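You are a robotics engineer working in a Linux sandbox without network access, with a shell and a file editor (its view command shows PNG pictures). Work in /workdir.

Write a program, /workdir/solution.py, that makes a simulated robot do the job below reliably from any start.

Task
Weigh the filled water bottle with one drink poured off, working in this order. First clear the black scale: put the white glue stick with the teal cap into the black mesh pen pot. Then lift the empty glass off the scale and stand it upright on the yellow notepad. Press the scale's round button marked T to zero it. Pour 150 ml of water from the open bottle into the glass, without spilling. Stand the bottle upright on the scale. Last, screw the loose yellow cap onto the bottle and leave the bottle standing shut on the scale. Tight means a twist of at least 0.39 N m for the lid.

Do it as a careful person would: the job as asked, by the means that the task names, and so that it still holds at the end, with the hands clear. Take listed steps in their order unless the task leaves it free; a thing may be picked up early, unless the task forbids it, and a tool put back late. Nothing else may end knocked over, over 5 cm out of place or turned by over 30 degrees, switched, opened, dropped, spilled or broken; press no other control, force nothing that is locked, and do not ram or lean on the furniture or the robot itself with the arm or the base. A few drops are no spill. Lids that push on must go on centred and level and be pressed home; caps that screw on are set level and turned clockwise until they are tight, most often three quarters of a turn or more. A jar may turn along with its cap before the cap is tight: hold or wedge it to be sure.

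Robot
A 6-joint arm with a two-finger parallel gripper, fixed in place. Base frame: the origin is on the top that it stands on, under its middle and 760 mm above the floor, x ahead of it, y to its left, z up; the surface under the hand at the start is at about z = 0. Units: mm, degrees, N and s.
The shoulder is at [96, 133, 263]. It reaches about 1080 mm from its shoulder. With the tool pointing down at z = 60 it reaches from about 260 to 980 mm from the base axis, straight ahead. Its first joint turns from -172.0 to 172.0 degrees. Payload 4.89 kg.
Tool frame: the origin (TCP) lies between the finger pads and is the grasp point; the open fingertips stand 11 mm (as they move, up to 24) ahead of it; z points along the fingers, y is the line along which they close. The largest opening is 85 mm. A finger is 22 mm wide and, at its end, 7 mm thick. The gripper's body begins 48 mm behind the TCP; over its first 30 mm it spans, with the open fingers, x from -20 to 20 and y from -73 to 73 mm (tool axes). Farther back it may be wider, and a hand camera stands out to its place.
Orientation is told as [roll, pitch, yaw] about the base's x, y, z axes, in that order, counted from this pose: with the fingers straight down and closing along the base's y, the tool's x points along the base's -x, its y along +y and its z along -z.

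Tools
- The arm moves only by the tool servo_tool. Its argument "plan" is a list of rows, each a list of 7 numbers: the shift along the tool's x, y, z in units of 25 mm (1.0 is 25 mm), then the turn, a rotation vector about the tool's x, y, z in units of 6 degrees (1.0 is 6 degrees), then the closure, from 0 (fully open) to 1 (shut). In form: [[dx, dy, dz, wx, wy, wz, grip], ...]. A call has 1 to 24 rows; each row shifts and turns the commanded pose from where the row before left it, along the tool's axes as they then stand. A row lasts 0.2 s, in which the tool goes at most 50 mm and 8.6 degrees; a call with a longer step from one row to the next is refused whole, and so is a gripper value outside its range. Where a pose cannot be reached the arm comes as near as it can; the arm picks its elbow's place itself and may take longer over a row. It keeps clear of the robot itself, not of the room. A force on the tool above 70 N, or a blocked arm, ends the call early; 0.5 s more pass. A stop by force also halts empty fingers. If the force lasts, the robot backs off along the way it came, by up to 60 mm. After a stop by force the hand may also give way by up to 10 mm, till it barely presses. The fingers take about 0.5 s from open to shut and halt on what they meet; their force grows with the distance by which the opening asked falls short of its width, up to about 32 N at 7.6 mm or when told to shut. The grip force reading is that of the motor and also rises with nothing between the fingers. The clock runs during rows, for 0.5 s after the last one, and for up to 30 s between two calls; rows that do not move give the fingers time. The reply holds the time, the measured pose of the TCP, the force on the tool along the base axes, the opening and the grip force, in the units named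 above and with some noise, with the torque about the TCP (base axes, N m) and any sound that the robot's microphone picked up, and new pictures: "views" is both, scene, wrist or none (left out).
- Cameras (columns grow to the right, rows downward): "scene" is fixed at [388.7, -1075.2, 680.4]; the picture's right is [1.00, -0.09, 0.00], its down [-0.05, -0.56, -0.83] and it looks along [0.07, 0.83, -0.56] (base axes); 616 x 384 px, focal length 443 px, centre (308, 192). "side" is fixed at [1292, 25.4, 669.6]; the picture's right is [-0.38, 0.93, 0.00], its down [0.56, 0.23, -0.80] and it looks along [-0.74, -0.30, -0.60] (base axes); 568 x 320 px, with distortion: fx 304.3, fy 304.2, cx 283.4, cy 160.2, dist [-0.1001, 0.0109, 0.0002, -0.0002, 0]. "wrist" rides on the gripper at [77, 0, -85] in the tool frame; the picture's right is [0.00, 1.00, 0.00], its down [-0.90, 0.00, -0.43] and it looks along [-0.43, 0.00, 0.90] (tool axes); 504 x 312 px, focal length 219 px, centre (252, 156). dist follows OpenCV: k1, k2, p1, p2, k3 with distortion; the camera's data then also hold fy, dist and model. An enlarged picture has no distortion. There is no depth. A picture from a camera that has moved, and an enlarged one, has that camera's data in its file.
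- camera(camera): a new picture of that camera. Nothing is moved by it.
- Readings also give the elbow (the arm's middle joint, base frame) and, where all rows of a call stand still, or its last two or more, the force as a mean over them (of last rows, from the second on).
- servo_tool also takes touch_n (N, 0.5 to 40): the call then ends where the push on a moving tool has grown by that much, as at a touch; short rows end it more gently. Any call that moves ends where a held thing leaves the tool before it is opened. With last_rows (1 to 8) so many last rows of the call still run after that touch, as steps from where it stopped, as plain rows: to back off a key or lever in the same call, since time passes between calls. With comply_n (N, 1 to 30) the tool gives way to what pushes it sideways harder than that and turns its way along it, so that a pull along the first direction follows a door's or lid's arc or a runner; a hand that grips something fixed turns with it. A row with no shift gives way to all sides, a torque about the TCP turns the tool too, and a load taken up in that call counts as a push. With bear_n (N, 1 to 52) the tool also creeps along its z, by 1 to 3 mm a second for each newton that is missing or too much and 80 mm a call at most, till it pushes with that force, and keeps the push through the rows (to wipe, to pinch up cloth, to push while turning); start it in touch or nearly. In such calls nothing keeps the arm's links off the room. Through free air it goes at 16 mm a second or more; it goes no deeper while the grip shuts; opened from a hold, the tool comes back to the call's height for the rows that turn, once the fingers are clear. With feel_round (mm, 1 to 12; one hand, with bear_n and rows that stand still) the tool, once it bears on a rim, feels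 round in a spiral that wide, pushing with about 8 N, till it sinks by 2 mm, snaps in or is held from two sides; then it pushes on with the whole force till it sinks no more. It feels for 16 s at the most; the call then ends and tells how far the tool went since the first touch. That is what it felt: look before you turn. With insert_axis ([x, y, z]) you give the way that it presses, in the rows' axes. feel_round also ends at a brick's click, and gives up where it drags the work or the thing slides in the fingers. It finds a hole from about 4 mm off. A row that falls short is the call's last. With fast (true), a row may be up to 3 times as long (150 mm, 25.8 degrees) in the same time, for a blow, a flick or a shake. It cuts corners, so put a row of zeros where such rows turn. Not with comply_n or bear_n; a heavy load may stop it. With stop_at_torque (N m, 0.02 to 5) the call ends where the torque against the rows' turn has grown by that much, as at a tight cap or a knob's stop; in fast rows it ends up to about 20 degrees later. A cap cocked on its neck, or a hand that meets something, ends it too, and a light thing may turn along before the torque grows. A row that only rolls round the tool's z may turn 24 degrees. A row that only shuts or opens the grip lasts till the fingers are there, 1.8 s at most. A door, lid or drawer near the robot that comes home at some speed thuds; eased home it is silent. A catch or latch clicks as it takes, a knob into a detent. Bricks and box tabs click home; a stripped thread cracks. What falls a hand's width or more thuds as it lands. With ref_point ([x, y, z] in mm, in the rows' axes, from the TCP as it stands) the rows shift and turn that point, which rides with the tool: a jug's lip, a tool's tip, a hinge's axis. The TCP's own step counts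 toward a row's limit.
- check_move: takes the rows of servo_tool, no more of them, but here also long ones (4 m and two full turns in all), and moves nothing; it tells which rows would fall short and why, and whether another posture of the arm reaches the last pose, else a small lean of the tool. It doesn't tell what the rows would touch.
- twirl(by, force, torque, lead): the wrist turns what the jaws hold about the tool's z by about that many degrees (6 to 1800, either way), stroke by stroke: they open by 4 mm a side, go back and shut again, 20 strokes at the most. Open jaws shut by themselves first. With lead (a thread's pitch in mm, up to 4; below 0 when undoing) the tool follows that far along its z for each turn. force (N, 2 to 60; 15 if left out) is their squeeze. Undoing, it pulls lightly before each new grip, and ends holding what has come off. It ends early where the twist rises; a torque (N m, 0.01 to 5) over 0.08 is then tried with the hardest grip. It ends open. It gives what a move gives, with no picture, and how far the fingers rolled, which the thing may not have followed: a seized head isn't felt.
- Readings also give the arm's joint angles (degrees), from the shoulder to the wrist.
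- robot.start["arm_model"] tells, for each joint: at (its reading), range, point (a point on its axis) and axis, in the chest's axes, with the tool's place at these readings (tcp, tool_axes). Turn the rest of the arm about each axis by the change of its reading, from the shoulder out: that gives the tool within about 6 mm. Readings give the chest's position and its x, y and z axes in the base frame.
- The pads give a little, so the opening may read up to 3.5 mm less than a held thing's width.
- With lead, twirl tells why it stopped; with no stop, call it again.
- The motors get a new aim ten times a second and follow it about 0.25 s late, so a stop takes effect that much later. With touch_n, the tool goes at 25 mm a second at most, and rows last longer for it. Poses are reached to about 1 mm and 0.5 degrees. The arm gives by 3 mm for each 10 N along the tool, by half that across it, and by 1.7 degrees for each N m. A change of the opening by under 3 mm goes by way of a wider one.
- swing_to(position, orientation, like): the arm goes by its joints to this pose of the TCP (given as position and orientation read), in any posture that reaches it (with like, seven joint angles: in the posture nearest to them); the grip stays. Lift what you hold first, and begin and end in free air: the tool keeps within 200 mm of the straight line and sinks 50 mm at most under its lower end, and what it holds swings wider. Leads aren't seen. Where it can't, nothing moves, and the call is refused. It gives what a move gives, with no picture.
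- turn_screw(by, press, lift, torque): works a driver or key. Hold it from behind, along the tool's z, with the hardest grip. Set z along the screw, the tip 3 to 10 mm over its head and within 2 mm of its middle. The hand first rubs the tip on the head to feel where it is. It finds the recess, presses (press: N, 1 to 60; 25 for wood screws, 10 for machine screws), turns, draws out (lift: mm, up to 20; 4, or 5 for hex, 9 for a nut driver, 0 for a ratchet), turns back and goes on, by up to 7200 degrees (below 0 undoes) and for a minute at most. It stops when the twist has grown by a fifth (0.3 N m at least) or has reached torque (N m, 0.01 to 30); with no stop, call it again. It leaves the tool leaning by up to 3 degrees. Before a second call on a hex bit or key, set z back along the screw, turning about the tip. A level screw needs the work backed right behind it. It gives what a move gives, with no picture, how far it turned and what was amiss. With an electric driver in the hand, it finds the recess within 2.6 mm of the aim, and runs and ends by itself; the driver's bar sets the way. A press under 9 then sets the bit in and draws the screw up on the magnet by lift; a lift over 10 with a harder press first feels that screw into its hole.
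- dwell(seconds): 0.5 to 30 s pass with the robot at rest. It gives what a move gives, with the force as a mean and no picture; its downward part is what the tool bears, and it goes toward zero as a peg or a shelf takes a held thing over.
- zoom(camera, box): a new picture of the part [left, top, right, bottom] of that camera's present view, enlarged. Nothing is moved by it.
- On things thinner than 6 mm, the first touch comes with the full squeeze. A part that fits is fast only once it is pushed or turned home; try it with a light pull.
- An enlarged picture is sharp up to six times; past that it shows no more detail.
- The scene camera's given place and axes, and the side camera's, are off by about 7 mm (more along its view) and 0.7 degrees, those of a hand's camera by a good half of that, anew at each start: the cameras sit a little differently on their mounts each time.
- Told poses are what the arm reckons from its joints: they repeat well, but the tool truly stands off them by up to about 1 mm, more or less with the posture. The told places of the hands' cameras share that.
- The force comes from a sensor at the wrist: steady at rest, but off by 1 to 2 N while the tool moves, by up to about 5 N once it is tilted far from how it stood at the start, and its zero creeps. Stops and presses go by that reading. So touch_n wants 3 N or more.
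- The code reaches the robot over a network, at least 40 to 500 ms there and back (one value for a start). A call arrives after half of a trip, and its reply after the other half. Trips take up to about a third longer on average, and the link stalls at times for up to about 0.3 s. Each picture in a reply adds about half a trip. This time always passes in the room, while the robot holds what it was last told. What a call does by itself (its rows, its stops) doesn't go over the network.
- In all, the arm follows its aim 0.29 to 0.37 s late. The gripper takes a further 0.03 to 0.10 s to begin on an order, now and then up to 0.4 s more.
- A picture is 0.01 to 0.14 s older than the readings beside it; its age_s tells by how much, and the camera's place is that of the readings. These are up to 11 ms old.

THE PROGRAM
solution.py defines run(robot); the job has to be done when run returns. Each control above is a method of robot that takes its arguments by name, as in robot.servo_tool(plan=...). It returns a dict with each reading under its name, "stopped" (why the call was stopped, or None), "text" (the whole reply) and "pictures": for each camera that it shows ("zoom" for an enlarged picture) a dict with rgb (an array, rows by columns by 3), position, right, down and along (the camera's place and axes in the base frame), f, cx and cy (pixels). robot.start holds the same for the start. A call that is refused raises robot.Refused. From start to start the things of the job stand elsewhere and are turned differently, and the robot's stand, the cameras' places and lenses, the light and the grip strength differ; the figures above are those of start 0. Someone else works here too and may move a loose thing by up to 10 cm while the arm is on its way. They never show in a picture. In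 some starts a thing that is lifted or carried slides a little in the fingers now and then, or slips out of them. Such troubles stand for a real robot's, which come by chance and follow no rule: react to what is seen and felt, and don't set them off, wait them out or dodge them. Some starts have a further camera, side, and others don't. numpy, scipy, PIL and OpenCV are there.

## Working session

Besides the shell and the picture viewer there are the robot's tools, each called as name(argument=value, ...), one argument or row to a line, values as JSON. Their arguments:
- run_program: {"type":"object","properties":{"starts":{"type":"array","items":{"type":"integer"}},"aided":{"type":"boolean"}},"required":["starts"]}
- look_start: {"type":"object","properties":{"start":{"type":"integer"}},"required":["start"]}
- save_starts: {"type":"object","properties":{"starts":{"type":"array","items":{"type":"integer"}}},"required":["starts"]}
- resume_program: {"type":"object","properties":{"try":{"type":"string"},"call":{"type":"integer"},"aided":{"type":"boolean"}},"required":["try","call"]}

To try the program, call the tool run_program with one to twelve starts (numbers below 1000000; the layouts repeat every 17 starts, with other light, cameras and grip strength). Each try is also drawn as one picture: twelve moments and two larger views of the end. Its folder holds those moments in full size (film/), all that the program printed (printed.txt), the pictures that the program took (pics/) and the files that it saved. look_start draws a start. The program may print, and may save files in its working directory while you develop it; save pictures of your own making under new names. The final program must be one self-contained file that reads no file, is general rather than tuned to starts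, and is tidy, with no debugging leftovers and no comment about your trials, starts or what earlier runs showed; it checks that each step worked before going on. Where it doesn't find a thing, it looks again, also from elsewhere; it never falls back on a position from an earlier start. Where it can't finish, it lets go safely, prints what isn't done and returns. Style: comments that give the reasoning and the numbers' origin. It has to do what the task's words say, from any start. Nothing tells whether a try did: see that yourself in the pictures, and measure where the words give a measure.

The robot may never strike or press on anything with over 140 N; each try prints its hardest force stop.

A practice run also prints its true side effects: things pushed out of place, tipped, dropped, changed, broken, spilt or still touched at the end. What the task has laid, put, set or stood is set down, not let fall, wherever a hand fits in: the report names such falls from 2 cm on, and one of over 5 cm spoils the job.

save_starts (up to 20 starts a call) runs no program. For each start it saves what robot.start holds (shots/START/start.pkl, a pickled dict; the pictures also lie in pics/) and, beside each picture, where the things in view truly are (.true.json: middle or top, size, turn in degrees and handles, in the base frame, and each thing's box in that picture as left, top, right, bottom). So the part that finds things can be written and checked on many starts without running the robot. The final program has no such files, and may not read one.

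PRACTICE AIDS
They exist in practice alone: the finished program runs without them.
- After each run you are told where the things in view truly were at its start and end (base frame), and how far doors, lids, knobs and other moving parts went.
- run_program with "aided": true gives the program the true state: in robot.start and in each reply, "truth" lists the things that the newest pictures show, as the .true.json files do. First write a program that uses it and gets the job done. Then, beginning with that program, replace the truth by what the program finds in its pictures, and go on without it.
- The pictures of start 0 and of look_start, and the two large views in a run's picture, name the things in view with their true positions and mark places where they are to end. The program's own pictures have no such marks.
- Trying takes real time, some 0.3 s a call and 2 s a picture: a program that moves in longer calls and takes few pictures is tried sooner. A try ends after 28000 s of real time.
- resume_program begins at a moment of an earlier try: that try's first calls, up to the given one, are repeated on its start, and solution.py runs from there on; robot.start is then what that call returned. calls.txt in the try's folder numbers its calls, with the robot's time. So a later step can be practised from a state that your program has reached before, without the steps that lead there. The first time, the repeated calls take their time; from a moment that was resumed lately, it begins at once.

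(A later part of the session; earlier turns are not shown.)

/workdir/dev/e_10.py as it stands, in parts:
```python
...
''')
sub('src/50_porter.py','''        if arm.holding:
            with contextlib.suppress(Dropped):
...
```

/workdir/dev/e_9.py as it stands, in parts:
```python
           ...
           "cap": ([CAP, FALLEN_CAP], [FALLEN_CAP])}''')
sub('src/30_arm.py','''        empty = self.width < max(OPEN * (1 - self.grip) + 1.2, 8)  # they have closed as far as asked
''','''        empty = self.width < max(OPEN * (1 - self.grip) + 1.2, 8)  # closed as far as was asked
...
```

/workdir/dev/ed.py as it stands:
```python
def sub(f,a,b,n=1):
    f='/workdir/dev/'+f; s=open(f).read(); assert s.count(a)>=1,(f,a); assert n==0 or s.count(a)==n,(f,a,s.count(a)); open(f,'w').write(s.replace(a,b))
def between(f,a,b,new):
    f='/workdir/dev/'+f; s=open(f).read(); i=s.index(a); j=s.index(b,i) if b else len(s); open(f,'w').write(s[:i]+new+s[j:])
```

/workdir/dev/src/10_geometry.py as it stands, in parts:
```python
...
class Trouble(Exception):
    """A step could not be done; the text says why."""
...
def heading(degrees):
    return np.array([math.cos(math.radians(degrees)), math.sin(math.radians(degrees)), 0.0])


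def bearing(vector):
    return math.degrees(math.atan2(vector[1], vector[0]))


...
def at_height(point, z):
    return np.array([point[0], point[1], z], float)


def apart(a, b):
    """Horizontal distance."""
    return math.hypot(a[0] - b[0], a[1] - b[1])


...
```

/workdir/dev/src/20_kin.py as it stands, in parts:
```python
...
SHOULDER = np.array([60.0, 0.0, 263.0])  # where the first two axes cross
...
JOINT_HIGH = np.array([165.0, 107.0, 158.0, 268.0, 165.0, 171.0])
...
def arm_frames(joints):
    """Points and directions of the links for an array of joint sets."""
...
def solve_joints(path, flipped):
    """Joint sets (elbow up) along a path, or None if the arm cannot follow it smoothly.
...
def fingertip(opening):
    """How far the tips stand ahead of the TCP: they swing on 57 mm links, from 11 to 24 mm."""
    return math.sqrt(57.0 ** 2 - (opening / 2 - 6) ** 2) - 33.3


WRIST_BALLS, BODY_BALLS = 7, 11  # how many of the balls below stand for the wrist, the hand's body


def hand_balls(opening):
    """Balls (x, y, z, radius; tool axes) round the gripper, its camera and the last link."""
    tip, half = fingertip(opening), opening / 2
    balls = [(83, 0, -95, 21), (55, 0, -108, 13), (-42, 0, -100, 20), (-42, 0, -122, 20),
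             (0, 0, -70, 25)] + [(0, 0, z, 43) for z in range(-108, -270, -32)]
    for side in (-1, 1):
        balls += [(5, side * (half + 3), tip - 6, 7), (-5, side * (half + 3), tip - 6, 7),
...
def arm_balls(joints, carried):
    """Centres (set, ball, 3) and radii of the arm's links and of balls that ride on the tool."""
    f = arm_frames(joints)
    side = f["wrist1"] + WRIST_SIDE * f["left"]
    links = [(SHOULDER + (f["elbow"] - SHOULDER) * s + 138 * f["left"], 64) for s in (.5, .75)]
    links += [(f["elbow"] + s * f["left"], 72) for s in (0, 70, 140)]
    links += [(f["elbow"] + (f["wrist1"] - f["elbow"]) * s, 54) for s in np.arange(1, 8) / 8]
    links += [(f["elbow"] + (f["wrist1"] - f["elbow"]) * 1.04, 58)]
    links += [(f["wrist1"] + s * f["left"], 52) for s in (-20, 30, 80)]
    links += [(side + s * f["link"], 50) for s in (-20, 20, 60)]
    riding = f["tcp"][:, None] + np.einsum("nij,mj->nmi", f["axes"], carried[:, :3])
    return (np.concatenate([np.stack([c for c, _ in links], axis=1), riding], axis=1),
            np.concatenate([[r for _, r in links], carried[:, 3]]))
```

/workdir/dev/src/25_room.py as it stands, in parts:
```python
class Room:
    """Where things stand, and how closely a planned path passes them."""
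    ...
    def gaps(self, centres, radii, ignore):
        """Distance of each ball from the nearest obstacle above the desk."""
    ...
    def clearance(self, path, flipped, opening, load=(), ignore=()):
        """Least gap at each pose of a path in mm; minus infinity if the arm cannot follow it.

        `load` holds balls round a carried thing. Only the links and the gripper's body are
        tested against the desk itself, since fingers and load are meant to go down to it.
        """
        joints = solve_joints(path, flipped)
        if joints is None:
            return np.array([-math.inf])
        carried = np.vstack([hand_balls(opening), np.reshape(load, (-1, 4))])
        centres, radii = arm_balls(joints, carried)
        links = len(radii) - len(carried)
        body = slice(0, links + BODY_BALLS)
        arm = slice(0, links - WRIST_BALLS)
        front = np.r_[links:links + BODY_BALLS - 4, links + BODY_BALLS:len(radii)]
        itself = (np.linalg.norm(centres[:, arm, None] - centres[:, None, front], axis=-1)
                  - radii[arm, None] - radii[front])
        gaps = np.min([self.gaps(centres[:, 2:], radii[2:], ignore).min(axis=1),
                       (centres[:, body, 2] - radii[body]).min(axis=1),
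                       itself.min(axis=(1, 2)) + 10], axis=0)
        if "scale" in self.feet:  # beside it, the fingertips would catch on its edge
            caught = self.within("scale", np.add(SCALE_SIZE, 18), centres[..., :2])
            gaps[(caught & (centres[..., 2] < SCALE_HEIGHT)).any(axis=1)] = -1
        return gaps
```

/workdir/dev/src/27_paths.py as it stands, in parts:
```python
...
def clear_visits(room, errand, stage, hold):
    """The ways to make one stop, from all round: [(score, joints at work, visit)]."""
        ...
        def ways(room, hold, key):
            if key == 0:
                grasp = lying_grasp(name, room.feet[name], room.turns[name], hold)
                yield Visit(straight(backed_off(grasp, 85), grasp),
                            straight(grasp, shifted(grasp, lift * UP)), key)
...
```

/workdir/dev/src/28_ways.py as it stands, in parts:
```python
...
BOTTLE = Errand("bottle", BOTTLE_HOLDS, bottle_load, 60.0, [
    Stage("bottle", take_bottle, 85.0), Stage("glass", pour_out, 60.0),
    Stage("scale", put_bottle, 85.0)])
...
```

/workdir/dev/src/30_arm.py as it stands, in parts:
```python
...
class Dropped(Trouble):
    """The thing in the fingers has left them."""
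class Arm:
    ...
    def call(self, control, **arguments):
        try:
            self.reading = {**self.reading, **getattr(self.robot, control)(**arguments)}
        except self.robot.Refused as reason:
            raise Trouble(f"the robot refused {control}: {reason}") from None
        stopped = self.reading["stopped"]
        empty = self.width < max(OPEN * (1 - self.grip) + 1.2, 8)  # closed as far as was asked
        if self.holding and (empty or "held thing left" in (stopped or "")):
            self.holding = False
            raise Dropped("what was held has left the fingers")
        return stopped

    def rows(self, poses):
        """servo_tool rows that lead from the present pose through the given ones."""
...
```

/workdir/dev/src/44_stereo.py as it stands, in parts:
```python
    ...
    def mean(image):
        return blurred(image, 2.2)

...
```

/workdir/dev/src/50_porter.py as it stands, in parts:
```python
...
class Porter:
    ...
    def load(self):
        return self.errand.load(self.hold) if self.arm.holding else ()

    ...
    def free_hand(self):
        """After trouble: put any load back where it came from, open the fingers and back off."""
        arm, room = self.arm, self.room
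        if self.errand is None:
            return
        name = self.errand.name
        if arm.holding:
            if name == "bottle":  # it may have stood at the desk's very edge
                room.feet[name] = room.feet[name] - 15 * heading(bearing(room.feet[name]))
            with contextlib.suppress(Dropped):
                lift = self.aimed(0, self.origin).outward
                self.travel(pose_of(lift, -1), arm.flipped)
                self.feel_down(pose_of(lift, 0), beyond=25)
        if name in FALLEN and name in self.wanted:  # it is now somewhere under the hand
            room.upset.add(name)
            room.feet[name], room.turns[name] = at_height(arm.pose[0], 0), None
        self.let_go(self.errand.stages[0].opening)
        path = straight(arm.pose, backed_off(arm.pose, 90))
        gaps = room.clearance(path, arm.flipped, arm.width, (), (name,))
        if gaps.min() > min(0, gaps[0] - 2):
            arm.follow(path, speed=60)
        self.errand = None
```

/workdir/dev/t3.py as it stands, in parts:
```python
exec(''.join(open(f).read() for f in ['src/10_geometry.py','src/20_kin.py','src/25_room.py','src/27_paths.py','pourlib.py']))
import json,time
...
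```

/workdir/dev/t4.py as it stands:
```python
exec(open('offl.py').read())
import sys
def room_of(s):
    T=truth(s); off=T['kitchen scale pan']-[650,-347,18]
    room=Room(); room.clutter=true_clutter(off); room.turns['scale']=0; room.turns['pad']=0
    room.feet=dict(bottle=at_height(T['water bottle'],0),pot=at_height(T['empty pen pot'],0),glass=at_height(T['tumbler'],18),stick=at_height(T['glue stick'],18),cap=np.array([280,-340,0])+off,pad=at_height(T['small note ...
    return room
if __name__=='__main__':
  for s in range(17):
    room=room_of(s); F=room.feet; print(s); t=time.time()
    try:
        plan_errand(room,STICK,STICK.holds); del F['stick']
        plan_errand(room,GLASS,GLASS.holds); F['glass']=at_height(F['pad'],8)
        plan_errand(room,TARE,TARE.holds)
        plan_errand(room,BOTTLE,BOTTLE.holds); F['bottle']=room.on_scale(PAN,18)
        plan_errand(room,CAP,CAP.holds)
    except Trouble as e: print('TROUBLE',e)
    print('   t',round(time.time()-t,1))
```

```bash
cd /workdir/dev; cp -r src src_old6; cat > t17.py <<'E'
exec(open('offl.py').read())
O,B=pickle.load(open('/tmp/OB.pkl','rb'))
def groups(J,op):
    carried=hand_balls(op); c,r=arm_balls(J,carried); f=arm_frames(J)
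    extra=np.stack([SHOULDER+(f['elbow']-SHOULDER)*s+138*f['left'] for s in (0,.25)],1)
    c=np.concatenate([extra,c],1); r=np.r_[72,64,r]
    lab=np.array(['sh','up']+['up']*2+['elb']*3+['fore']*7+['w1']*4+['w2']*3+['cam','cam','b','b','palm']+['body']*2+['rear']*4+['fing']*12)
    res={}
    def g(a,b):
        A=np.isin(lab,a.split()); Bb=np.isin(lab,b.split())
        return (np.linalg.norm(c[:,A,None]-c[:,None,Bb],axis=-1)-r[A,None]-r[Bb]).min(axis=(1,2))
    res['upper-wrist']=g('sh up','w2 rear')
    res['upper-hand']=g('sh up','b palm body fing')
    res['fore-hand']=g('elb fore','b palm body fing')
    res['w1-hand']=g('w1','b palm fing')
    res['cam']=g('sh up elb fore w1','cam')
    res['fixed']=Room().gaps(c[:,4:],r[4:],()).min(axis=1)
    res['q5']=180-np.abs(J[:,4]); res['q3']=180-J[:,2]
    return res
def tab(D,fix=None):
    out={}
    for op in (85.5,30):
        m=D['op']==op
        for k,v in groups(D['J'][m],fix or op).items(): out.setdefault(k,np.zeros(len(m)))[m]=v
    return out
for fix in (None,85.5):
    o,b=tab(O,fix),tab(B,fix)
    print({k:np.percentile(o[k],[0,0.3]).round().tolist() for k in o})
    for th in ({'upper-wrist':0,'upper-hand':0,'fore-hand':0,'w1-hand':0,'fixed':0,'q3':21.9},{'upper-wrist':-5,'upper-hand':5,'fore-hand':5,'w1-hand':15,'fixed':0,'q3':21.9},{'upper-wrist':-5,'upper-hand':0,'fore-hand':0,'q5':34,'fixed':0,'q3':21.9}):
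        eb=np.min([b[k]-t for k,t in th.items()],axis=0); eo=np.min([o[k]-t for k,t in th.items()],axis=0)
        print(th,'bad missed',(eb>3).sum(),eb.max().round(),'ok lost',(eo<3).mean().round(3))
        for i in np.argsort(-eb)[:4]: print('    ',B['J'][i].round(),B['op'][i],{k:round(b[k][i]) for k in b})
E
python3 t17.py
```

```text
{'upper-wrist': [-8.0, 13.0], 'upper-hand': [-18.0, 5.0], 'fore-hand': [-27.0, -6.0], 'w1-hand': [-28.0, -22.0], 'cam': [-61.0, -50.0], 'fixed': [-114.0, -96.0], 'q5': [16.0, 16.0], 'q3': [20.0, 22.0]}
{'upper-wrist': 0, 'upper-hand': 0, 'fore-hand': 0, 'w1-hand': 0, 'fixed': 0, 'q3': 21.9} bad missed 48 14.0 ok lost 0.206
     [-27.  14. 138.  76.  93. 149.] 85.5 {'upper-wrist': 135, 'upper-hand': 14, 'fore-hand': 113, 'w1-hand': 65, 'cam': 137, 'fixed': 22, 'q5': 87, 'q3': 42}
     [ -42.   11.  143.  -37.  -74. -110.] 85.5 {'upper-wrist': 31, 'upper-hand': 13, 'fore-hand': 127, 'w1-hand': 89, 'cam': 60, 'fixed': 65, 'q5': 106, 'q3': 37}
     [-54.  -6. 145. -33. -51. 138.] 30.0 {'upper-wrist': 18, 'upper-hand': 27, 'fore-hand': 146, 'w1-hand': 111, 'cam': 3, 'fixed': 57, 'q5': 129, 'q3': 35}
     [-19. -14. 138.  11. 131. 142.] 30.0 {'upper-wrist': 63, 'upper-hand': 46, 'fore-hand': 14, 'w1-hand': 28, 'cam': -5, 'fixed': 11, 'q5': 49, 'q3': 42}
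{'upper-wrist': -5, 'upper-hand': 5, 'fore-hand': 5, 'w1-hand': 15, 'fixed': 0, 'q3': 21.9} bad missed 55 13.0 ok lost 0.273
     [-54.  -6. 145. -33. -51. 138.] 30.0 {'upper-wrist': 18, 'upper-hand': 27, 'fore-hand': 146, 'w1-hand': 111, 'cam': 3, 'fixed': 57, 'q5': 129, 'q3': 35}
     [ -52.   24.  138.   73.   95. -146.] 30.0 {'upper-wrist': 129, 'upper-hand': 16, 'fore-hand': 115, 'w1-hand': 81, 'cam': 131, 'fixed': 11, 'q5': 85, 'q3': 42}
     [-60.   9. 148.  87.  89.  12.] 30.0 {'upper-wrist': 85, 'upper-hand': 30, 'fore-hand': 128, 'w1-hand': 117, 'cam': 0, 'fixed': 12, 'q5': 91, 'q3': 32}
     [ -58.    1.  148.   -5.  -68. -128.] 30.0 {'upper-wrist': 10, 'upper-hand': 57, 'fore-hand': 146, 'w1-hand': 87, 'cam': 92, 'fixed': 39, 'q5': 112, 'q3': 32}
{'upper-wrist': -5, 'upper-hand': 0, 'fore-hand': 0, 'q5': 34, 'fixed': 0, 'q3': 21.9} bad missed 68 14.0 ok lost 0.266
     [-27.  14. 138.  76.  93. 149.] 85.5 {'upper-wrist': 135, 'upper-hand': 14, 'fore-hand': 113, 'w1-hand': 65, 'cam': 137, 'fixed': 22, 'q5': 87, 'q3': 42}
     [ -42.   11.  143.  -37.  -74. -110.] 85.5 {'upper-wrist': 31, 'upper-hand': 13, 'fore-hand': 127, 'w1-hand': 89, 'cam': 60, 'fixed': 65, 'q5': 106, 'q3': 37}
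     [-54.  -6. 145. -33. -51. 138.] 30.0 {'upper-wrist': 18, 'upper-hand': 27, 'fore-hand': 146, 'w1-hand': 111, 'cam': 3, 'fixed': 57, 'q5': 129, 'q3': 35}
     [-19. -14. 138.  11. 131. 142.] 30.0 {'upper-wrist': 63, 'upper-hand': 46, 'fore-hand': 14, 'w1-hand': 28, 'cam': -5, 'fixed': 11, 'q5': 49, 'q3': 42}
{'upper-wrist': [-8.0, 13.0], 'upper-hand': [-18.0, 4.0], 'fore-hand': [-27.0, -8.0], 'w1-hand': [-28.0, -22.0], 'cam': [-61.0, -50.0], 'fixed': [-103.0, -96.0], 'q5': [16.0, 16.0], 'q3': [20.0, 22.0]}
{'upper-wrist': 0, 'upper-hand': 0, 'fore-hand': 0, 'w1-hand': 0, 'fixed': 0, 'q3': 21.9} bad missed 47 21.0 ok lost 0.207
     [-61.  25. 128.  53.  84.  26.] 30.0 {'upper-wrist': 163, 'upper-hand': 21, 'fore-hand': 117, 'w1-hand': 117, 'cam': 102, 'fixed': 62, 'q5': 96, 'q3': 52}
     [ -51.    9.  135.    4.   70. -125.] 30.0 {'upper-wrist': 55, 'upper-hand': 15, 'fore-hand': 103, 'w1-hand': 108, 'cam': -16, 'fixed': 67, 'q5': 110, 'q3': 45}
     [-27.  14. 138.  76.  93. 149.] 85.5 {'upper-wrist': 135, 'upper-hand': 14, 'fore-hand': 113, 'w1-hand': 65, 'cam': 137, 'fixed': 22, 'q5': 87, 'q3': 42}
     [ -42.   11.  143.  -37.  -74. -110.] 85.5 {'upper-wrist': 31, 'upper-hand': 13, 'fore-hand': 127, 'w1-hand': 89, 'cam': 60, 'fixed': 65, 'q5': 106, 'q3': 37}
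{'upper-wrist': -5, 'upper-hand': 5, 'fore-hand': 5, 'w1-hand': 15, 'fixed': 0, 'q3': 21.9} bad missed 54 16.0 ok lost 0.274
     [-61.  25. 128.  53.  84.  26.] 30.0 {'upper-wrist': 163, 'upper-hand': 21, 'fore-hand': 117, 'w1-hand': 117, 'cam': 102, 'fixed': 62, 'q5': 96, 'q3': 52}
     [-54.  -6. 145. -33. -51. 138.] 30.0 {'upper-wrist': 18, 'upper-hand': 27, 'fore-hand': 146, 'w1-hand': 111, 'cam': 3, 'fixed': 57, 'q5': 129, 'q3': 35}
     [ -65.  -15.  148.   -7. -104. -103.] 85.5 {'upper-wrist': 6, 'upper-hand': 53, 'fore-hand': 109, 'w1-hand': 67, 'cam': 104, 'fixed': 21, 'q5': 76, 'q3': 32}
     [ -58.    1.  148.   -5.  -68. -128.] 30.0 {'upper-wrist': 10, 'upper-hand': 57, 'fore-hand': 146, 'w1-hand': 87, 'cam': 92, 'fixed': 39, 'q5': 112, 'q3': 32}
{'upper-wrist': -5, 'upper-hand': 0, 'fore-hand': 0, 'q5': 34, 'fixed': 0, 'q3': 21.9} bad missed 67 21.0 ok lost 0.268
     [-61.  25. 128.  53.  84.  26.] 30.0 {'upper-wrist': 163, 'upper-hand': 21, 'fore-hand': 117, 'w1-hand': 117, 'cam': 102, 'fixed': 62, 'q5': 96, 'q3': 52}
     [ -51.    9.  135.    4.   70. -125.] 30.0 {'upper-wrist': 55, 'upper-hand': 15, 'fore-hand': 103, 'w1-hand': 108, 'cam': -16, 'fixed': 67, 'q5': 110, 'q3': 45}
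     [-27.  14. 138.  76.  93. 149.] 85.5 {'upper-wrist': 135, 'upper-hand': 14, 'fore-hand': 113, 'w1-hand': 65, 'cam': 137, 'fixed': 22, 'q5': 87, 'q3': 42}
     [ -42.   11.  143.  -37.  -74. -110.] 85.5 {'upper-wrist': 31, 'upper-hand': 13, 'fore-hand': 127, 'w1-hand': 89, 'cam': 60, 'fixed': 65, 'q5': 106, 'q3': 37}
```

```bash
cd /workdir/dev; cat > t18.py <<'E'
s=open('t17.py').read(); exec(s[:s.index('for fix in')])
for J,op in (([-5.7,49,85,30,-151.4,-38.8],59),([-42.6,7.2,153.7,45.8,-124.4,14.8],59),([-41.7,14.2,154.3,54.2,-125.8,14.9],59),([-17.1,-14.3,141.1,-2,-146.7,34],85)):
    print({k:round(v[0]) for k,v in groups(np.array([J]),op).items()})
o,b=tab(O),tab(B)
el=B['J'][:,2]>101
# the gap of the nearest group at each refused set, by group
ks=['upper-wrist','upper-hand','fore-hand','w1-hand']
m=(B['J'][:,2]<159)
G=np.array([b[k] for k in ks]+[b['fixed']])
for i,k in enumerate(ks+['fixed']):
    sel=m&(G.argmin(0)==i)&el; print(k,'elbow sweeps',sel.sum(),np.percentile(G[i][sel],[50,90,100]).round() if sel.sum() else '')
    sel=m&(G[:4].argmin(0)==i)&~el; print(k,'wrist sweeps',sel.sum(),np.percentile(G[i][sel],[50,90,100]).round() if sel.sum() else '')
# near the failing case
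d=np.abs(B['J'][:,2:5]-[153.7,45.8,-124.4]).max(1)
for i in np.argsort(d)[:5]: print(B['J'][i].round(),{k:round(b[k][i]) for k in b})
d=np.abs(O['J'][:,2:5]-[153.7,45.8,-124.4]).max(1)
for i in np.argsort(d)[:5]: print('ok',O['J'][i].round(),{k:round(o[k][i]) for k in b})
E
python3 t18.py; cat t4.new2 | head -40
```

```text
{'upper-wrist': 296, 'upper-hand': 397, 'fore-hand': 56, 'w1-hand': -5, 'cam': 29, 'fixed': 71, 'q5': 29, 'q3': 95}
{'upper-wrist': 9, 'upper-hand': 121, 'fore-hand': 98, 'w1-hand': 62, 'cam': 25, 'fixed': 32, 'q5': 56, 'q3': 26}
{'upper-wrist': 19, 'upper-hand': 131, 'fore-hand': 97, 'w1-hand': 60, 'cam': 24, 'fixed': 34, 'q5': 54, 'q3': 26}
{'upper-wrist': 55, 'upper-hand': 104, 'fore-hand': 55, 'w1-hand': 45, 'cam': -35, 'fixed': 13, 'q5': 33, 'q3': 39}
upper-wrist elbow sweeps 79 [-1. 10. 18.]
upper-wrist wrist sweeps 0 
upper-hand elbow sweeps 34 [-1. 10. 14.]
upper-hand wrist sweeps 0 
fore-hand elbow sweeps 2 [8. 8. 8.]
fore-hand wrist sweeps 31 [-6.  9. 11.]
w1-hand elbow sweeps 0 
w1-hand wrist sweeps 182 [-6.  1.  5.]
fixed elbow sweeps 148 [-19.   1.  17.]
fixed wrist sweeps 0 
[ -30.   29.  155.   48. -124.  -67.] {'upper-wrist': 3, 'upper-hand': 116, 'fore-hand': 99, 'w1-hand': 47, 'cam': 97, 'fixed': 24, 'q5': 56, 'q3': 25}
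[ -63.  -20.  155.   48. -122. -152.] {'upper-wrist': 2, 'upper-hand': 118, 'fore-hand': 94, 'w1-hand': 33, 'cam': 129, 'fixed': -13, 'q5': 58, 'q3': 25}
[ -56.  -21.  155.   49. -127. -136.] {'upper-wrist': 5, 'upper-hand': 115, 'fore-hand': 84, 'w1-hand': 19, 'cam': 123, 'fixed': -29, 'q5': 53, 'q3': 25}
[ -42.   16.  153.   38. -124.  108.] {'upper-wrist': 5, 'upper-hand': 115, 'fore-hand': 98, 'w1-hand': 48, 'cam': 54, 'fixed': 24, 'q5': 56, 'q3': 27}
[ -61.  -23.  153.   37. -127.  123.] {'upper-wrist': 4, 'upper-hand': 111, 'fore-hand': 95, 'w1-hand': 37, 'cam': 69, 'fixed': -37, 'q5': 53, 'q3': 27}
ok [ -30.   29.  153.   48. -124.  -67.] {'upper-wrist': 21, 'upper-hand': 134, 'fore-hand': 99, 'w1-hand': 47, 'cam': 97, 'fixed': 43, 'q5': 56, 'q3': 27}
ok [ -63.  -20.  153.   48. -122. -152.] {'upper-wrist': 20, 'upper-hand': 135, 'fore-hand': 94, 'w1-hand': 33, 'cam': 129, 'fixed': -13, 'q5': 58, 'q3': 27}
ok [ -56.  -21.  153.   49. -127. -136.] {'upper-wrist': 23, 'upper-hand': 133, 'fore-hand': 84, 'w1-hand': 19, 'cam': 123, 'fixed': -29, 'q5': 53, 'q3': 27}
ok [ -30.   29.  150.   48. -124.  -67.] {'upper-wrist': 39, 'upper-hand': 151, 'fore-hand': 99, 'w1-hand': 47, 'cam': 97, 'fixed': 63, 'q5': 56, 'q3': 30}
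ok [ -56.  -21.  150.   49. -127. -136.] {'upper-wrist': 41, 'upper-hand': 150, 'fore-hand': 84, 'w1-hand': 19, 'cam': 123, 'fixed': -29, 'q5': 53, 'q3': 30}
0
   # stick (15, 10, 11.5) 0 0 0 [-40, -30] [93, 102] [(33, 260)]
   # glass (0, 14.0, 0) 0 0 0 [-40, -20] [141, 80] [(35, 161)]
   # scale (0, 0, 0) 0 0 0 [-40] [89] []
   # bottle (70, 95.0, 0) 1 1 0 [-110, (-30, 90), -40] [54, 60, 87] [(35, 188), (35, 206)]
   # cap (0, 0, 0) 0 0 0 [20, 110] [58, 142] [(35, 320)]
   t 1.2
1
   # stick (30, 10, 11.5) 0 0 0 [60, 20] [36, 121] [(32, 234)]
   # glass (15, 14.0, 0) 0 0 0 [-40, 10] [80, 39] [(35, 161)]
   # scale (0, 0, 0) 0 0 0 [-40] [89] []
   # bottle (70, 95.0, 0) 1 1 0 [-80, (-10, 90), -30] [37, 68, 91] [(35, 188), (35, 206)]
   # cap (0, 0, 0) 0 0 0 [20, 110] [58, 142] [(35, 320)]
   t 1.5
2
   # stick (15, 10, 11.5) 0 0 0 [-60, -20] [36, 145] [(33, 260)]
   # glass (0, 14.0, 0) 0 0 0 [-50, -30] [92, 60] [(35, 161)]
   # scale (0, 0, 0) 0 0 0 [-50] [89] []
   # bottle (70, 95.0, 0) 1 1 0 [-90, (-60, 90), -70] [32, 76, 80] [(35, 188), (35, 206)]
   # cap (0, 0, 0) 0 0 0 [20, 110] [40, 136] [(35, 320)]
   t 1.0
3
   # stick (30, 10, 11.5) 0 0 0 [-80, -30] [32, 115] [(26, 260)]
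   # glass (15, 14.0, 0) 0 0 0 [-40, 10] [139, 39] [(35, 161)]
   # scale (0, 0, 0) 0 0 0 [-40] [89] []
   # bottle (70, 95.0, 0) 1 1 0 [-110, (-20, 90), -40] [57, 83, 87] [(35, 188), (35, 206)]
   # cap (0, 0, 0) 0 0 0 [20, 110] [58, 142] [(35, 320)]
   t 2.0
4
   # stick (55, 2, 11.5) 1 0 0 [70, -10] [37, 64] [(35, 239)]
   # glass (15, 14.0, 0) 0 0 0 [-40, 10] [139, 39] [(35, 161)]
   # scale (0, 0, 0) 0 0 0 [-40] [89] []
   # bottle (70, 95.0, 0) 1 0 0 [100, (80, -90), 80] [38, 83, 111] [(35, 188), (35, 206)]
   # cap (0, 0, 0) 0 0 0 [30, 120] [62, 142] [(35, 320)]
   t 1.8
5
   # stick (45, 4, 11.5) 1 0 0 [30, 20] [38, 42] [(35, 238)]
   # glass (15, 14.0, 0) 0 0 0 [40, 40] [41, 41] [(35, 161)]
   # scale (0, 0, 0) 0 0 0 [-40] [67] []
   # bottle (70, 95.0, 0) 1 1 0 [-70, (-10, 90), -30] [36, 83, 86] [(35, 188), (35, 206)]
```

```bash
cd /workdir/dev; cat > e_11.py <<'E'
from ed import *
sub('src/20_kin.py','''WRIST_BALLS, BODY_BALLS = 7, 11  # how many of the balls below stand for the wrist, the hand's body


def hand_balls(opening):
    """Balls (x, y, z, radius; tool axes) round the gripper, its camera and the last link."""
    tip, half = fingertip(opening), opening / 2
    balls = [(83, 0, -95, 21), (55, 0, -108, 13), (-42, 0, -100, 20), (-42, 0, -122, 20),
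             (0, 0, -70, 25)] + [(0, 0, z, 43) for z in range(-108, -270, -32)]
''','''# Where each part begins in the row of balls that arm_balls gives.
ELBOW, WRIST_2, GRIPPER, CAMERA, FINGERS = 4, 18, 25, 30, 32


def hand_balls(opening):
    """Balls (x, y, z, radius; tool axes) round the last link, the gripper and its camera."""
    tip, half = fingertip(opening), opening / 2
    balls = [(0, 0, z, 43) for z in range(-268, -100, 32)]
    balls += [(0, 0, -70, 25), (-42, 0, -100, 20), (-42, 0, -122, 20),
              (83, 0, -95, 21), (55, 0, -108, 13)]
''')
sub('src/20_kin.py','''    links = [(SHOULDER + (f["elbow"] - SHOULDER) * s + 138 * f["left"], 64) for s in (.5, .75)]
''','''    links = [(SHOULDER + (f["elbow"] - SHOULDER) * s + 138 * f["left"], radius)
             for s, radius in ((0, 72), (0.25, 64), (0.5, 64), (0.75, 64))]
''')
sub('src/20_kin.py','''            np.concatenate([[r for _, r in links], carried[:, 3]]))
''','''            np.concatenate([[r for _, r in links], carried[:, 3]]))


def own_gap(centres, radii):
    """How far the arm is from stopping for itself, which it does with its parts 15 mm apart.

    The camera only has to stay out of the wrist, whose balls are 10 mm larger than it is.
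    """
    margins = np.full(len(radii), 15.0)
    margins[CAMERA:FINGERS] = -10
    return np.min([(np.linalg.norm(centres[:, a, None] - centres[:, None, b], axis=-1)
                    - radii[a, None] - radii[b] - margins[b]).min(axis=(1, 2))
                   for a, b in ((np.s_[:ELBOW], np.s_[WRIST_2:]),
                                (np.s_[ELBOW:WRIST_2], np.s_[GRIPPER:]))], axis=0)
''')
between('src/25_room.py','''        links = len(radii) - len(carried)''','''        if "scale" in self.feet:  # beside''','''        gaps = np.min([self.gaps(centres[:, ELBOW:], radii[ELBOW:], ignore).min(axis=1),
                       (centres[:, :FINGERS, 2] - radii[:FINGERS]).min(axis=1),
                       2 * own_gap(centres, radii)], axis=0)  # known better than the room's gaps
''')
E
cat ed.py; python3 e_11.py; grep -n "WRIST_BALLS\|BODY_BALLS\|hand_balls\|ELBOW\b\|CAMERA\b\|FINGERS\b\|GRIPPER\b" src/*.py; sed -n 66,89p src/25_room.py
```

```text
def sub(f,a,b,n=1):
    f='/workdir/dev/'+f; s=open(f).read(); assert s.count(a)>=1,(f,a); assert n==0 or s.count(a)==n,(f,a,s.count(a)); open(f,'w').write(s.replace(a,b))
def between(f,a,b,new):
    f='/workdir/dev/'+f; s=open(f).read(); i=s.index(a); j=s.index(b,i) if b else len(s); open(f,'w').write(s[:i]+new+s[j:])
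src/20_kin.py:71:ELBOW, WRIST_2, GRIPPER, CAMERA, FINGERS = 4, 18, 25, 30, 32
src/20_kin.py:74:def hand_balls(opening):
src/20_kin.py:109:    margins[CAMERA:FINGERS] = -10
src/20_kin.py:112:                   for a, b in ((np.s_[:ELBOW], np.s_[WRIST_2:]),
src/20_kin.py:113:                                (np.s_[ELBOW:WRIST_2], np.s_[GRIPPER:]))], axis=0)
src/25_room.py:73:        carried = np.vstack([hand_balls(opening), np.reshape(load, (-1, 4))])
src/25_room.py:75:        gaps = np.min([self.gaps(centres[:, ELBOW:], radii[ELBOW:], ignore).min(axis=1),
src/25_room.py:76:                       (centres[:, :FINGERS, 2] - radii[:FINGERS]).min(axis=1),
src/42_shapes.py:224:FINGERS = Shape([mark for s in (-1, 1) for mark in
src/46_eye.py:88:        point, belief = FINGERS.best_pose([mean], poses, ((-14, 14), (-14, 14), (-20, 20), (0, 0)),

        `load` holds balls round a carried thing. Only the links and the gripper's body are
        tested against the desk itself, since fingers and load are meant to go down to it.
        """
        joints = solve_joints(path, flipped)
        if joints is None:
            return np.array([-math.inf])
        carried = np.vstack([hand_balls(opening), np.reshape(load, (-1, 4))])
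        centres, radii = arm_balls(joints, carried)
        gaps = np.min([self.gaps(centres[:, ELBOW:], radii[ELBOW:], ignore).min(axis=1),
                       (centres[:, :FINGERS, 2] - radii[:FINGERS]).min(axis=1),
                       2 * own_gap(centres, radii)], axis=0)  # known better than the room's gaps
        if "scale" in self.feet:  # beside it, the fingertips would catch on its edge
            caught = self.within("scale", np.add(SCALE_SIZE, 18), centres[..., :2])
            gaps[(caught & (centres[..., 2] < SCALE_HEIGHT)).any(axis=1)] = -1
        return gaps
```

```bash
cd /workdir/dev; cat > e_12.py <<'E'
from ed import *
import re
for f in ('src/20_kin.py','src/25_room.py'):
    s=open(f).read(); s=re.sub(r'(?<![\w_])(ELBOW|WRIST_2|GRIPPER|CAMERA|FINGERS)(?![\w_])',r'AT_\1',s); open(f,'w').write(s)
sub('src/30_arm.py','''            raise Dropped("what was held has left the fingers")
''','''            raise Dropped("what was held has left the fingers")
        if "out of reach" in self.reading["text"]:
            raise Trouble("the arm cannot get where it was sent")
''')
sub('src/50_porter.py','''            if name == "bottle":  # it may have stood at the desk's very edge
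                room.feet[name] = room.feet[name] - 15 * heading(bearing(room.feet[name]))
''','''            if name == "bottle" and room.feet[name][1] < room.feet["scale"][1]:
                room.feet[name] = room.feet[name] + (0, 15, 0)  # in from the desk's edge
''')
E
python3 e_12.py; python3 t4.py > t4.new3; paste <(grep -v "^   t" t4.new2 | cut -c1-100) <(grep -v "^   t" t4.new3 | cut -c1-100) | awk -F'\t' '$1!=$2 {print "-" $1; print "+" $2} length($1)<3 {print $1}'
cat > t19.py <<'E'
exec(open('offl.py').read())
O,B=pickle.load(open('/tmp/OB.pkl','rb'))
for D,n in ((B,'bad'),(O,'ok')):
    g=np.concatenate([np.minimum(2*own_gap(*arm_balls(D['J'][m],hand_balls(op))),np.where((D['J'][m]>JOINT_HIGH).any(1),-9,Room().gaps(*[x[...,4:,:] if x.ndim==3 else x[4:] for x in arm_balls(D['J'][m],hand_balls(op))],()).min(1))) for op in (85.5,30) for m in [D['op']==op]])
    print(n,(g>3).mean(),np.sort(g)[-8:].round())
E
python3 t19.py
```

```text
0
-   # stick (15, 10, 11.5) 0 0 0 [-40, -30] [93, 102] [(33, 260)]
+   # stick (15, 10, 11.5) 0 0 0 [-40, -30] [85, 87] [(33, 260)]
-   # glass (0, 14.0, 0) 0 0 0 [-40, -20] [141, 80] [(35, 161)]
+   # glass (0, 14.0, 0) 0 0 0 [-40, -20] [85, 80] [(35, 161)]
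-   # scale (0, 0, 0) 0 0 0 [-40] [89] []
+   # scale (0, 0, 0) 0 0 0 [-40] [85] []
-   # bottle (70, 95.0, 0) 1 1 0 [-110, (-30, 90), -40] [54, 60, 87] [(35, 188), (35, 206)]
+   # bottle (70, 95.0, 0) 1 0 0 [80, (60, -90), 50] [42, 83, 111] [(35, 188), (35, 206)]
-   # cap (0, 0, 0) 0 0 0 [20, 110] [58, 142] [(35, 320)]
+   # cap (0, 0, 0) 0 0 0 [20, 110] [58, 85] [(35, 320)]
1
-   # stick (30, 10, 11.5) 0 0 0 [60, 20] [36, 121] [(32, 234)]
+   # stick (30, 10, 11.5) 0 0 0 [60, 20] [36, 115] [(32, 234)]
-   # scale (0, 0, 0) 0 0 0 [-40] [89] []
+   # scale (0, 0, 0) 0 0 0 [-40] [85] []
-   # cap (0, 0, 0) 0 0 0 [20, 110] [58, 142] [(35, 320)]
+   # cap (0, 0, 0) 0 0 0 [20, 110] [58, 85] [(35, 320)]
2
-   # stick (15, 10, 11.5) 0 0 0 [-60, -20] [36, 145] [(33, 260)]
+   # stick (15, 10, 11.5) 0 0 0 [-60, -20] [36, 88] [(33, 260)]
-   # glass (0, 14.0, 0) 0 0 0 [-50, -30] [92, 60] [(35, 161)]
+   # glass (0, 14.0, 0) 0 0 0 [-50, -30] [85, 60] [(35, 161)]
-   # scale (0, 0, 0) 0 0 0 [-50] [89] []
+   # scale (0, 0, 0) 0 0 0 [-50] [85] []
-   # bottle (70, 95.0, 0) 1 1 0 [-90, (-60, 90), -70] [32, 76, 80] [(35, 188), (35, 206)]
+   # bottle (70, 95.0, 0) 1 0 0 [70, (70, -90), 70] [42, 83, 111] [(35, 188), (35, 206)]
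-   # cap (0, 0, 0) 0 0 0 [20, 110] [40, 136] [(35, 320)]
+   # cap (0, 0, 0) 0 0 0 [20, 110] [40, 85] [(35, 320)]
3
-   # stick (30, 10, 11.5) 0 0 0 [-80, -30] [32, 115] [(26, 260)]
+   # stick (30, 10, 11.5) 0 0 0 [-80, -30] [32, 85] [(26, 260)]
-   # glass (15, 14.0, 0) 0 0 0 [-40, 10] [139, 39] [(35, 161)]
+   # glass (15, 14.0, 0) 0 0 0 [-40, 10] [87, 39] [(35, 161)]
-   # scale (0, 0, 0) 0 0 0 [-40] [89] []
+   # scale (0, 0, 0) 0 0 0 [-40] [85] []
-   # bottle (70, 95.0, 0) 1 1 0 [-110, (-20, 90), -40] [57, 83, 87] [(35, 188), (35, 206)]
+   # bottle (70, 95.0, 0) 1 0 0 [80, (70, -90), 60] [36, 81, 111] [(35, 188), (35, 206)]
-   # cap (0, 0, 0) 0 0 0 [20, 110] [58, 142] [(35, 320)]
+   # cap (0, 0, 0) 0 0 0 [20, 110] [58, 85] [(35, 320)]
4
-   # glass (15, 14.0, 0) 0 0 0 [-40, 10] [139, 39] [(35, 161)]
+   # glass (15, 14.0, 0) 0 0 0 [-40, 10] [84, 39] [(35, 161)]
-   # scale (0, 0, 0) 0 0 0 [-40] [89] []
+   # scale (0, 0, 0) 0 0 0 [-40] [85] []
-   # cap (0, 0, 0) 0 0 0 [30, 120] [62, 142] [(35, 320)]
+   # cap (0, 0, 0) 0 0 0 [30, 120] [62, 85] [(35, 320)]
5
-   # bottle (70, 95.0, 0) 1 1 0 [-70, (-10, 90), -30] [36, 83, 86] [(35, 188), (35, 206)]
+   # bottle (70, 95.0, 0) 1 1 0 [-70, (-10, 90), -30] [36, 75, 86] [(35, 188), (35, 206)]
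-   # cap (0, 0, 0) 0 0 0 [20, 110] [42, 130] [(35, 320)]
+   # cap (0, 0, 0) 0 0 0 [20, 110] [42, 85] [(35, 320)]
6
-   # stick (0, 10, 11.5) 0 0 0 [-40, -40] [64, 133] [(33, 260)]
+   # stick (0, 10, 11.5) 0 0 0 [-40, -40] [64, 85] [(33, 260)]
-   # bottle (70, 95.0, 0) 1 1 0 [-80, (-40, 90), -60] [32, 79, 105] [(32, 188), (35, 206)]
+   # bottle (70, 95.0, 0) 1 0 0 [70, (60, -90), 40] [55, 41, 106] [(33, 200), (35, 206)]
-   # cap (0, 0, 0) 0 0 0 [20, 110] [58, 142] [(35, 320)]
+   # cap (0, 0, 0) 0 0 0 [20, 110] [58, 85] [(35, 320)]
7
-   # stick (15, 10, 11.5) 0 0 0 [-10, -30] [24, 144] [(18, 235)]
+   # stick (15, 10, 11.5) 0 0 0 [-10, -30] [24, 86] [(18, 235)]
-   # scale (0, 0, 0) 0 0 0 [-40] [89] []
+   # scale (0, 0, 0) 0 0 0 [-40] [85] []
-   # cap (0, 0, 0) 0 0 0 [20, 110] [58, 142] [(35, 320)]
+   # cap (0, 0, 0) 0 0 0 [20, 110] [58, 85] [(35, 320)]
8
-   # stick (0, 10, 11.5) 0 0 0 [-50, -40] [46, 103] [(33, 260)]
+   # stick (0, 10, 11.5) 0 0 0 [-50, -40] [46, 85] [(33, 260)]
-   # bottle (70, 95.0, 0) 1 1 0 [-70, (-10, -90), -10] [93, 42, 81] [(33, 260), (35, 260)]
+   # bottle (70, 95.0, 0) 1 1 0 [-70, (-10, -90), -10] [58, 42, 81] [(33, 260), (35, 260)]
-   # cap (0, 0, 0) 0 0 0 [20, 110] [58, 142] [(35, 320)]
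+   # cap (0, 0, 0) 0 0 0 [20, 110] [58, 85] [(35, 320)]
9
-   # scale (0, 0, 0) 0 0 0 [-40] [89] []
+   # scale (0, 0, 0) 0 0 0 [-40] [85] []
-   # cap (0, 0, 0) 0 0 0 [20, 110] [42, 130] [(35, 320)]
+   # cap (0, 0, 0) 0 0 0 [20, 110] [42, 85] [(35, 320)]
10
-   # stick (0, 10, 11.5) 0 0 0 [-40, -30] [43, 120] [(33, 260)]
+   # stick (0, 10, 11.5) 0 0 0 [-40, -30] [43, 85] [(33, 260)]
-   # bottle (80, 95.0, 0) 1 1 0 [-80, (-50, 90), -70] [23, 30, 61] [(35, 241), (35, 206)]
+TROUBLE no way
-   # cap (0, 0, 0) 0 0 0 [20, 110] [42, 130] [(35, 320)]
+11
-11
+   # stick (0, 10, 11.5) 0 0 0 [10, -30] [37, 85] [(33, 260)]
11
-   # stick (0, 10, 11.5) 0 0 0 [10, -30] [37, 99] [(33, 260)]
+   # glass (0, 14.0, 0) 0 0 0 [-50, -30] [79, 41] [(35, 260)]
-   # glass (0, 14.0, 0) 0 0 0 [-50, -30] [79, 41] [(35, 260)]
+   # scale (0, 0, 0) 0 0 0 [-20] [33] []
-   # scale (0, 0, 0) 0 0 0 [-20] [33] []
+   # bottle (70, 95.0, 0) 1 1 0 [-80, (-30, -90), -60] [57, 53, 47] [(35, 188), (35, 206)]
-   # bottle (70, 95.0, 0) 1 1 0 [-90, (-30, -90), -60] [82, 53, 105] [(35, 188), (35, 206)]
+   # cap (0, 0, 0) 0 0 0 [20, 110] [58, 85] [(35, 320)]
-   # cap (0, 0, 0) 0 0 0 [20, 110] [58, 142] [(35, 320)]
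+12
-12
+   # stick (15, 10, 11.5) 0 0 0 [-10, -40] [36, 84] [(33, 260)]
12
-   # stick (15, 10, 11.5) 0 0 0 [-10, -40] [36, 141] [(33, 260)]
+   # glass (15, 14.0, 0) 0 0 0 [-40, 10] [49, 39] [(35, 161)]
-   # glass (15, 14.0, 0) 0 0 0 [-40, 10] [49, 39] [(35, 161)]
+   # scale (0, 0, 0) 0 0 0 [-40] [83] []
-   # scale (0, 0, 0) 0 0 0 [-40] [83] []
+   # bottle (70, 95.0, 0) 1 1 0 [-70, (-10, 90), -30] [78, 46, 91] [(35, 188), (35, 206)]
-   # bottle (70, 95.0, 0) 1 1 0 [-70, (-10, 90), -30] [78, 46, 91] [(35, 188), (35, 206)]
+   # cap (0, 0, 0) 0 0 0 [20, 110] [58, 85] [(35, 320)]
-   # cap (0, 0, 0) 0 0 0 [20, 110] [58, 142] [(35, 320)]
+13
-13
+   # stick (15, 10, 11.5) 0 0 0 [-60, -50] [47, 78] [(33, 260)]
13
-   # stick (15, 10, 11.5) 0 0 0 [-60, -50] [47, 135] [(33, 260)]
+   # glass (15, 14.0, 0) 0 0 0 [-40, 10] [86, 39] [(35, 161)]
-   # glass (15, 14.0, 0) 0 0 0 [-40, 10] [131, 39] [(35, 161)]
+   # scale (0, 0, 0) 0 0 0 [-40] [85] []
-   # scale (0, 0, 0) 0 0 0 [-40] [89] []
+   # bottle (70, 95.0, 0) 1 0 0 [80, (70, -90), 60] [78, 81, 111] [(35, 188), (35, 206)]
-   # bottle (70, 95.0, 0) 1 1 0 [-100, (-20, 90), -40] [74, 63, 87] [(35, 188), (35, 206)]
+   # cap (0, 0, 0) 0 0 0 [20, 110] [58, 85] [(35, 320)]
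-   # cap (0, 0, 0) 0 0 0 [20, 110] [58, 142] [(35, 320)]
+14
-14
+   # stick (30, 10, 11.5) 0 0 0 [-50, -20] [37, 91] [(35, 234)]
14
-   # stick (30, 10, 11.5) 0 0 0 [-50, -20] [37, 121] [(35, 234)]
+   # glass (15, 14.0, 0) 0 0 0 [-40, 10] [49, 39] [(35, 161)]
-   # glass (15, 14.0, 0) 0 0 0 [-40, 10] [49, 39] [(35, 161)]
+   # scale (0, 0, 0) 0 0 0 [-40] [43] []
-   # scale (0, 0, 0) 0 0 0 [-40] [43] []
+   # bottle (70, 95.0, 0) 1 1 0 [-70, (-10, 90), -30] [52, 75, 86] [(35, 188), (35, 206)]
-   # bottle (70, 95.0, 0) 1 1 0 [-70, (-10, 90), -30] [52, 83, 86] [(35, 188), (35, 206)]
+   # cap (0, 0, 0) 0 0 0 [20, 110] [42, 85] [(35, 320)]
-   # cap (0, 0, 0) 0 0 0 [20, 110] [42, 130] [(35, 320)]
+15
-15
+   # stick (0, 10, 11.5) 0 0 0 [20, 0] [37, 67] [(29, 260)]
15
-   # stick (0, 10, 11.5) 0 0 0 [20, 0] [37, 67] [(29, 260)]
+   # glass (15, 14.0, 0) 0 0 0 [-20, 20] [62, 41] [(35, 260)]
-   # glass (15, 14.0, 0) 0 0 0 [-20, 20] [62, 41] [(35, 260)]
+   # scale (0, 0, 0) 0 0 0 [-10] [38] []
-   # scale (0, 0, 0) 0 0 0 [-10] [38] []
+   # bottle (70, 95.0, 0) 1 0 0 [70, (50, -90), 30] [47, 42, 83] [(35, 260), (35, 206)]
-   # bottle (70, 95.0, 0) 1 1 0 [-80, (-50, 90), -70] [30, 60, 73] [(35, 260), (35, 206)]
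+   # cap (0, 0, 0) 0 0 0 [20, 110] [58, 85] [(35, 320)]
-   # cap (0, 0, 0) 0 0 0 [20, 110] [58, 142] [(35, 320)]
+16
-16
+   # stick (0, 10, 11.5) 0 0 0 [-30, -40] [35, 85] [(33, 260)]
16
-   # stick (0, 10, 11.5) 0 0 0 [-30, -40] [35, 100] [(33, 260)]
+   # glass (15, 14.0, 0) 0 0 0 [-30, 20] [42, 41] [(35, 260)]
-   # glass (15, 14.0, 0) 0 0 0 [-30, 20] [42, 41] [(35, 260)]
+   # scale (0, 0, 0) 0 0 0 [-50] [14] []
-   # scale (0, 0, 0) 0 0 0 [-50] [14] []
+   # bottle (70, 95.0, 0) 1 1 0 [-70, (0, -90), -50] [64, 38, 73] [(35, 188), (35, 260)]
-   # bottle (70, 95.0, 0) 1 1 0 [-90, (-50, 90), -80] [61, 57, 41] [(35, 188), (35, 206)]
+   # cap (0, 0, 0) 0 0 0 [20, 110] [40, 85] [(35, 320)]
-   # cap (0, 0, 0) 0 0 0 [20, 110] [40, 136] [(35, 320)]
+
bad 0.011058451816745656 [ 3.  5.  5.  9.  9.  9. 12. 14.]
ok 0.6807633345667917 [139. 139. 139. 139. 139. 139. 139. 139.]
```

```bash
cd /workdir/dev; cat > t20.py <<'E'
exec(open('t4.py').read().split("if __name__")[0])
def parts(path,flipped,op,load=()):
    j=solve_joints(path,flipped)
    if j is None: return None
    c,r=arm_balls(j,np.vstack([hand_balls(op),np.reshape(load,(-1,4))]))
    def g(a,b): return (np.linalg.norm(c[:,a,None]-c[:,None,b],axis=-1)-r[a,None]-r[b]).min(axis=(1,2))
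    hand=np.r_[25:30,32:len(r)]
    d=dict(uw=g(np.r_[:4],np.r_[18:25]),uh=g(np.r_[:4],hand),fh=g(np.r_[4:14],hand),wh=g(np.r_[14:18],hand),cam=g(np.r_[:18],np.r_[30:32]),room=room.gaps(c[:,4:],r[4:],('bottle',st.target)).min(axis=1),q5=180-abs(j[:,4]))
    return ' '.join('%s %d@%d'%(k,v.min(),100*v.argmin()/len(v)) for k,v in d.items() if v.min()<45)
for s in map(int,sys.argv[1:]):
    room=room_of(s); F=room.feet; del F['stick']; F['glass']=at_height(F['pad'],8); print(s,F['bottle'],F['glass'],F['pot'])
    for hold in BOTTLE.holds:
        print(' ',hold.lean,hold.flipped,[[v[2].key for v in clear_visits(room,BOTTLE,st,hold)] for st in BOTTLE.stages[:2]])
        st=BOTTLE.stages[0]
        for az in range(-180,180,10):
            for v in st.ways(room,hold,az):
                p=parts(v.inward,hold.flipped,85)
                if p and 'room -' not in p: print('     ',az,p,'|',parts(v.outward,hold.flipped,85))
E
python3 t20.py 10
```

```text
10 [ 316. -243.    0.] [825. -85.   8.] [ 747. -290.    0.]
  70 True [[], [(-30, -90), (-20, -90), (-10, -90), (0, -90), (10, -90), (20, -90)]]
      -180 fh -13@0 wh 33@95 cam -30@0 room 9@50 | fh 0@85 wh 33@14 cam 3@85
      -110 fh 0@0 wh -6@65 cam -9@0 room 33@95 q5 20@70 | fh 34@85 wh 4@0 cam -3@0 room 33@0 q5 21@0
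      -100 fh 17@0 wh -2@50 cam -39@95 q5 20@0 | wh 6@0 cam -39@0 q5 28@0
      -90 fh 40@0 wh 5@50 cam -41@70 q5 25@0 | wh 17@0 cam -24@85 q5 39@0
      -80 uw 32@70 wh 16@50 cam -28@40 room 11@0 q5 37@0 | uw 37@71 wh 35@14 cam 23@85
      170 fh -10@0 wh 37@95 cam -17@0 room 19@50 | fh 7@85 wh 37@0 cam 10@85
  70 False [[-180, -170, 60, 70, 80, 90, 100, 110, 120, 130, 140, 150, 160, 170], []]
      -180 wh 33@95 cam 27@95 | wh 33@0 cam 27@0
      -170 wh 27@95 cam 8@95 | wh 27@0 cam 8@0
      -160 wh 18@95 cam -12@95 room 39@95 q5 39@95 | wh 18@0 cam -12@0 room 39@0 q5 39@0
      -150 wh 10@95 cam -33@95 room 29@95 q5 33@95 | wh 10@0 cam -33@0 room 29@0 q5 33@0
      -140 wh 2@95 cam -43@90 room 24@95 q5 27@95 | wh 2@0 cam -42@14 room 24@0 q5 27@0
      -130 wh -2@95 cam -42@60 room 23@95 q5 22@95 | wh -3@85 cam -21@85 room 23@0 q5 22@0
      -120 fh 41@95 wh -9@95 cam -34@0 room 25@95 q5 20@95 | fh 41@0 wh -11@85 cam 21@85 room 25@0 q5 20@0
      -110 fh 13@95 wh -11@70 cam 0@0 room 33@95 q5 20@70 | fh 13@0 wh -7@85 cam 24@0 room 33@0 q5 21@0
      -100 fh -3@95 wh -17@0 cam 3@95 room 0@95 q5 20@0 | fh -3@0 wh 7@14 cam 3@0 room 0@0 q5 28@0
      60 room 13@25 | room 26@71
      70 room 29@0 | room 40@85
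      150 wh 44@95 | wh 44@14
      160 wh 40@95 | wh 40@0
      170 wh 37@95 cam 41@0 | wh 37@14 cam 43@57
  80 True [[], [(-30, -90), (-20, -90), (-10, -90), (0, -90), (10, -90), (20, -90), (30, -90)]]
      -160 fh -35@0 wh 24@95 cam -53@0 room 28@95 q5 37@95 | fh -24@85 wh 24@0 cam -24@85 room 28@0 q5 37@0
      -90 fh 41@0 wh -6@50 cam -55@65 room 43@95 q5 16@0 | wh 9@14 cam -25@85 room 43@0 q5 33@0
      -80 uw 39@20 wh 5@50 cam -38@0 room 23@0 q5 30@0 | uw 36@85 wh 31@85 cam 25@85 room 39@57
  80 False [[-180, -170, -160, 60, 70, 80, 90, 100, 110, 120, 130, 140, 150, 160, 170], []]
      -180 wh 32@95 cam 28@0 | wh 32@0 cam 30@85
      -170 wh 28@95 cam 18@0 room 42@95 q5 43@95 | wh 28@0 cam 18@0 room 42@0 q5 43@0
      -160 wh 18@95 cam -1@95 room 28@95 q5 37@95 | wh 18@0 cam -1@0 room 28@0 q5 37@0
      -150 wh 8@95 cam -24@95 room 13@95 q5 30@95 | wh 8@0 cam -24@0 room 13@0 q5 30@0
      -140 wh -1@95 cam -48@95 room 7@95 q5 23@95 | wh -1@0 cam -48@0 room 7@0 q5 23@0
      -130 wh -9@95 cam -55@80 room 6@95 q5 16@95 | wh -9@28 cam -48@85 room 6@0 q5 16@0
      60 room 12@0 | room 29@85
      70 room 37@0 | 
      150 wh 44@95 | wh 44@0
      160 wh 40@95 cam 42@0 | wh 40@42
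      170 wh 36@95 cam 35@0 | wh 36@85 cam 42@85
```

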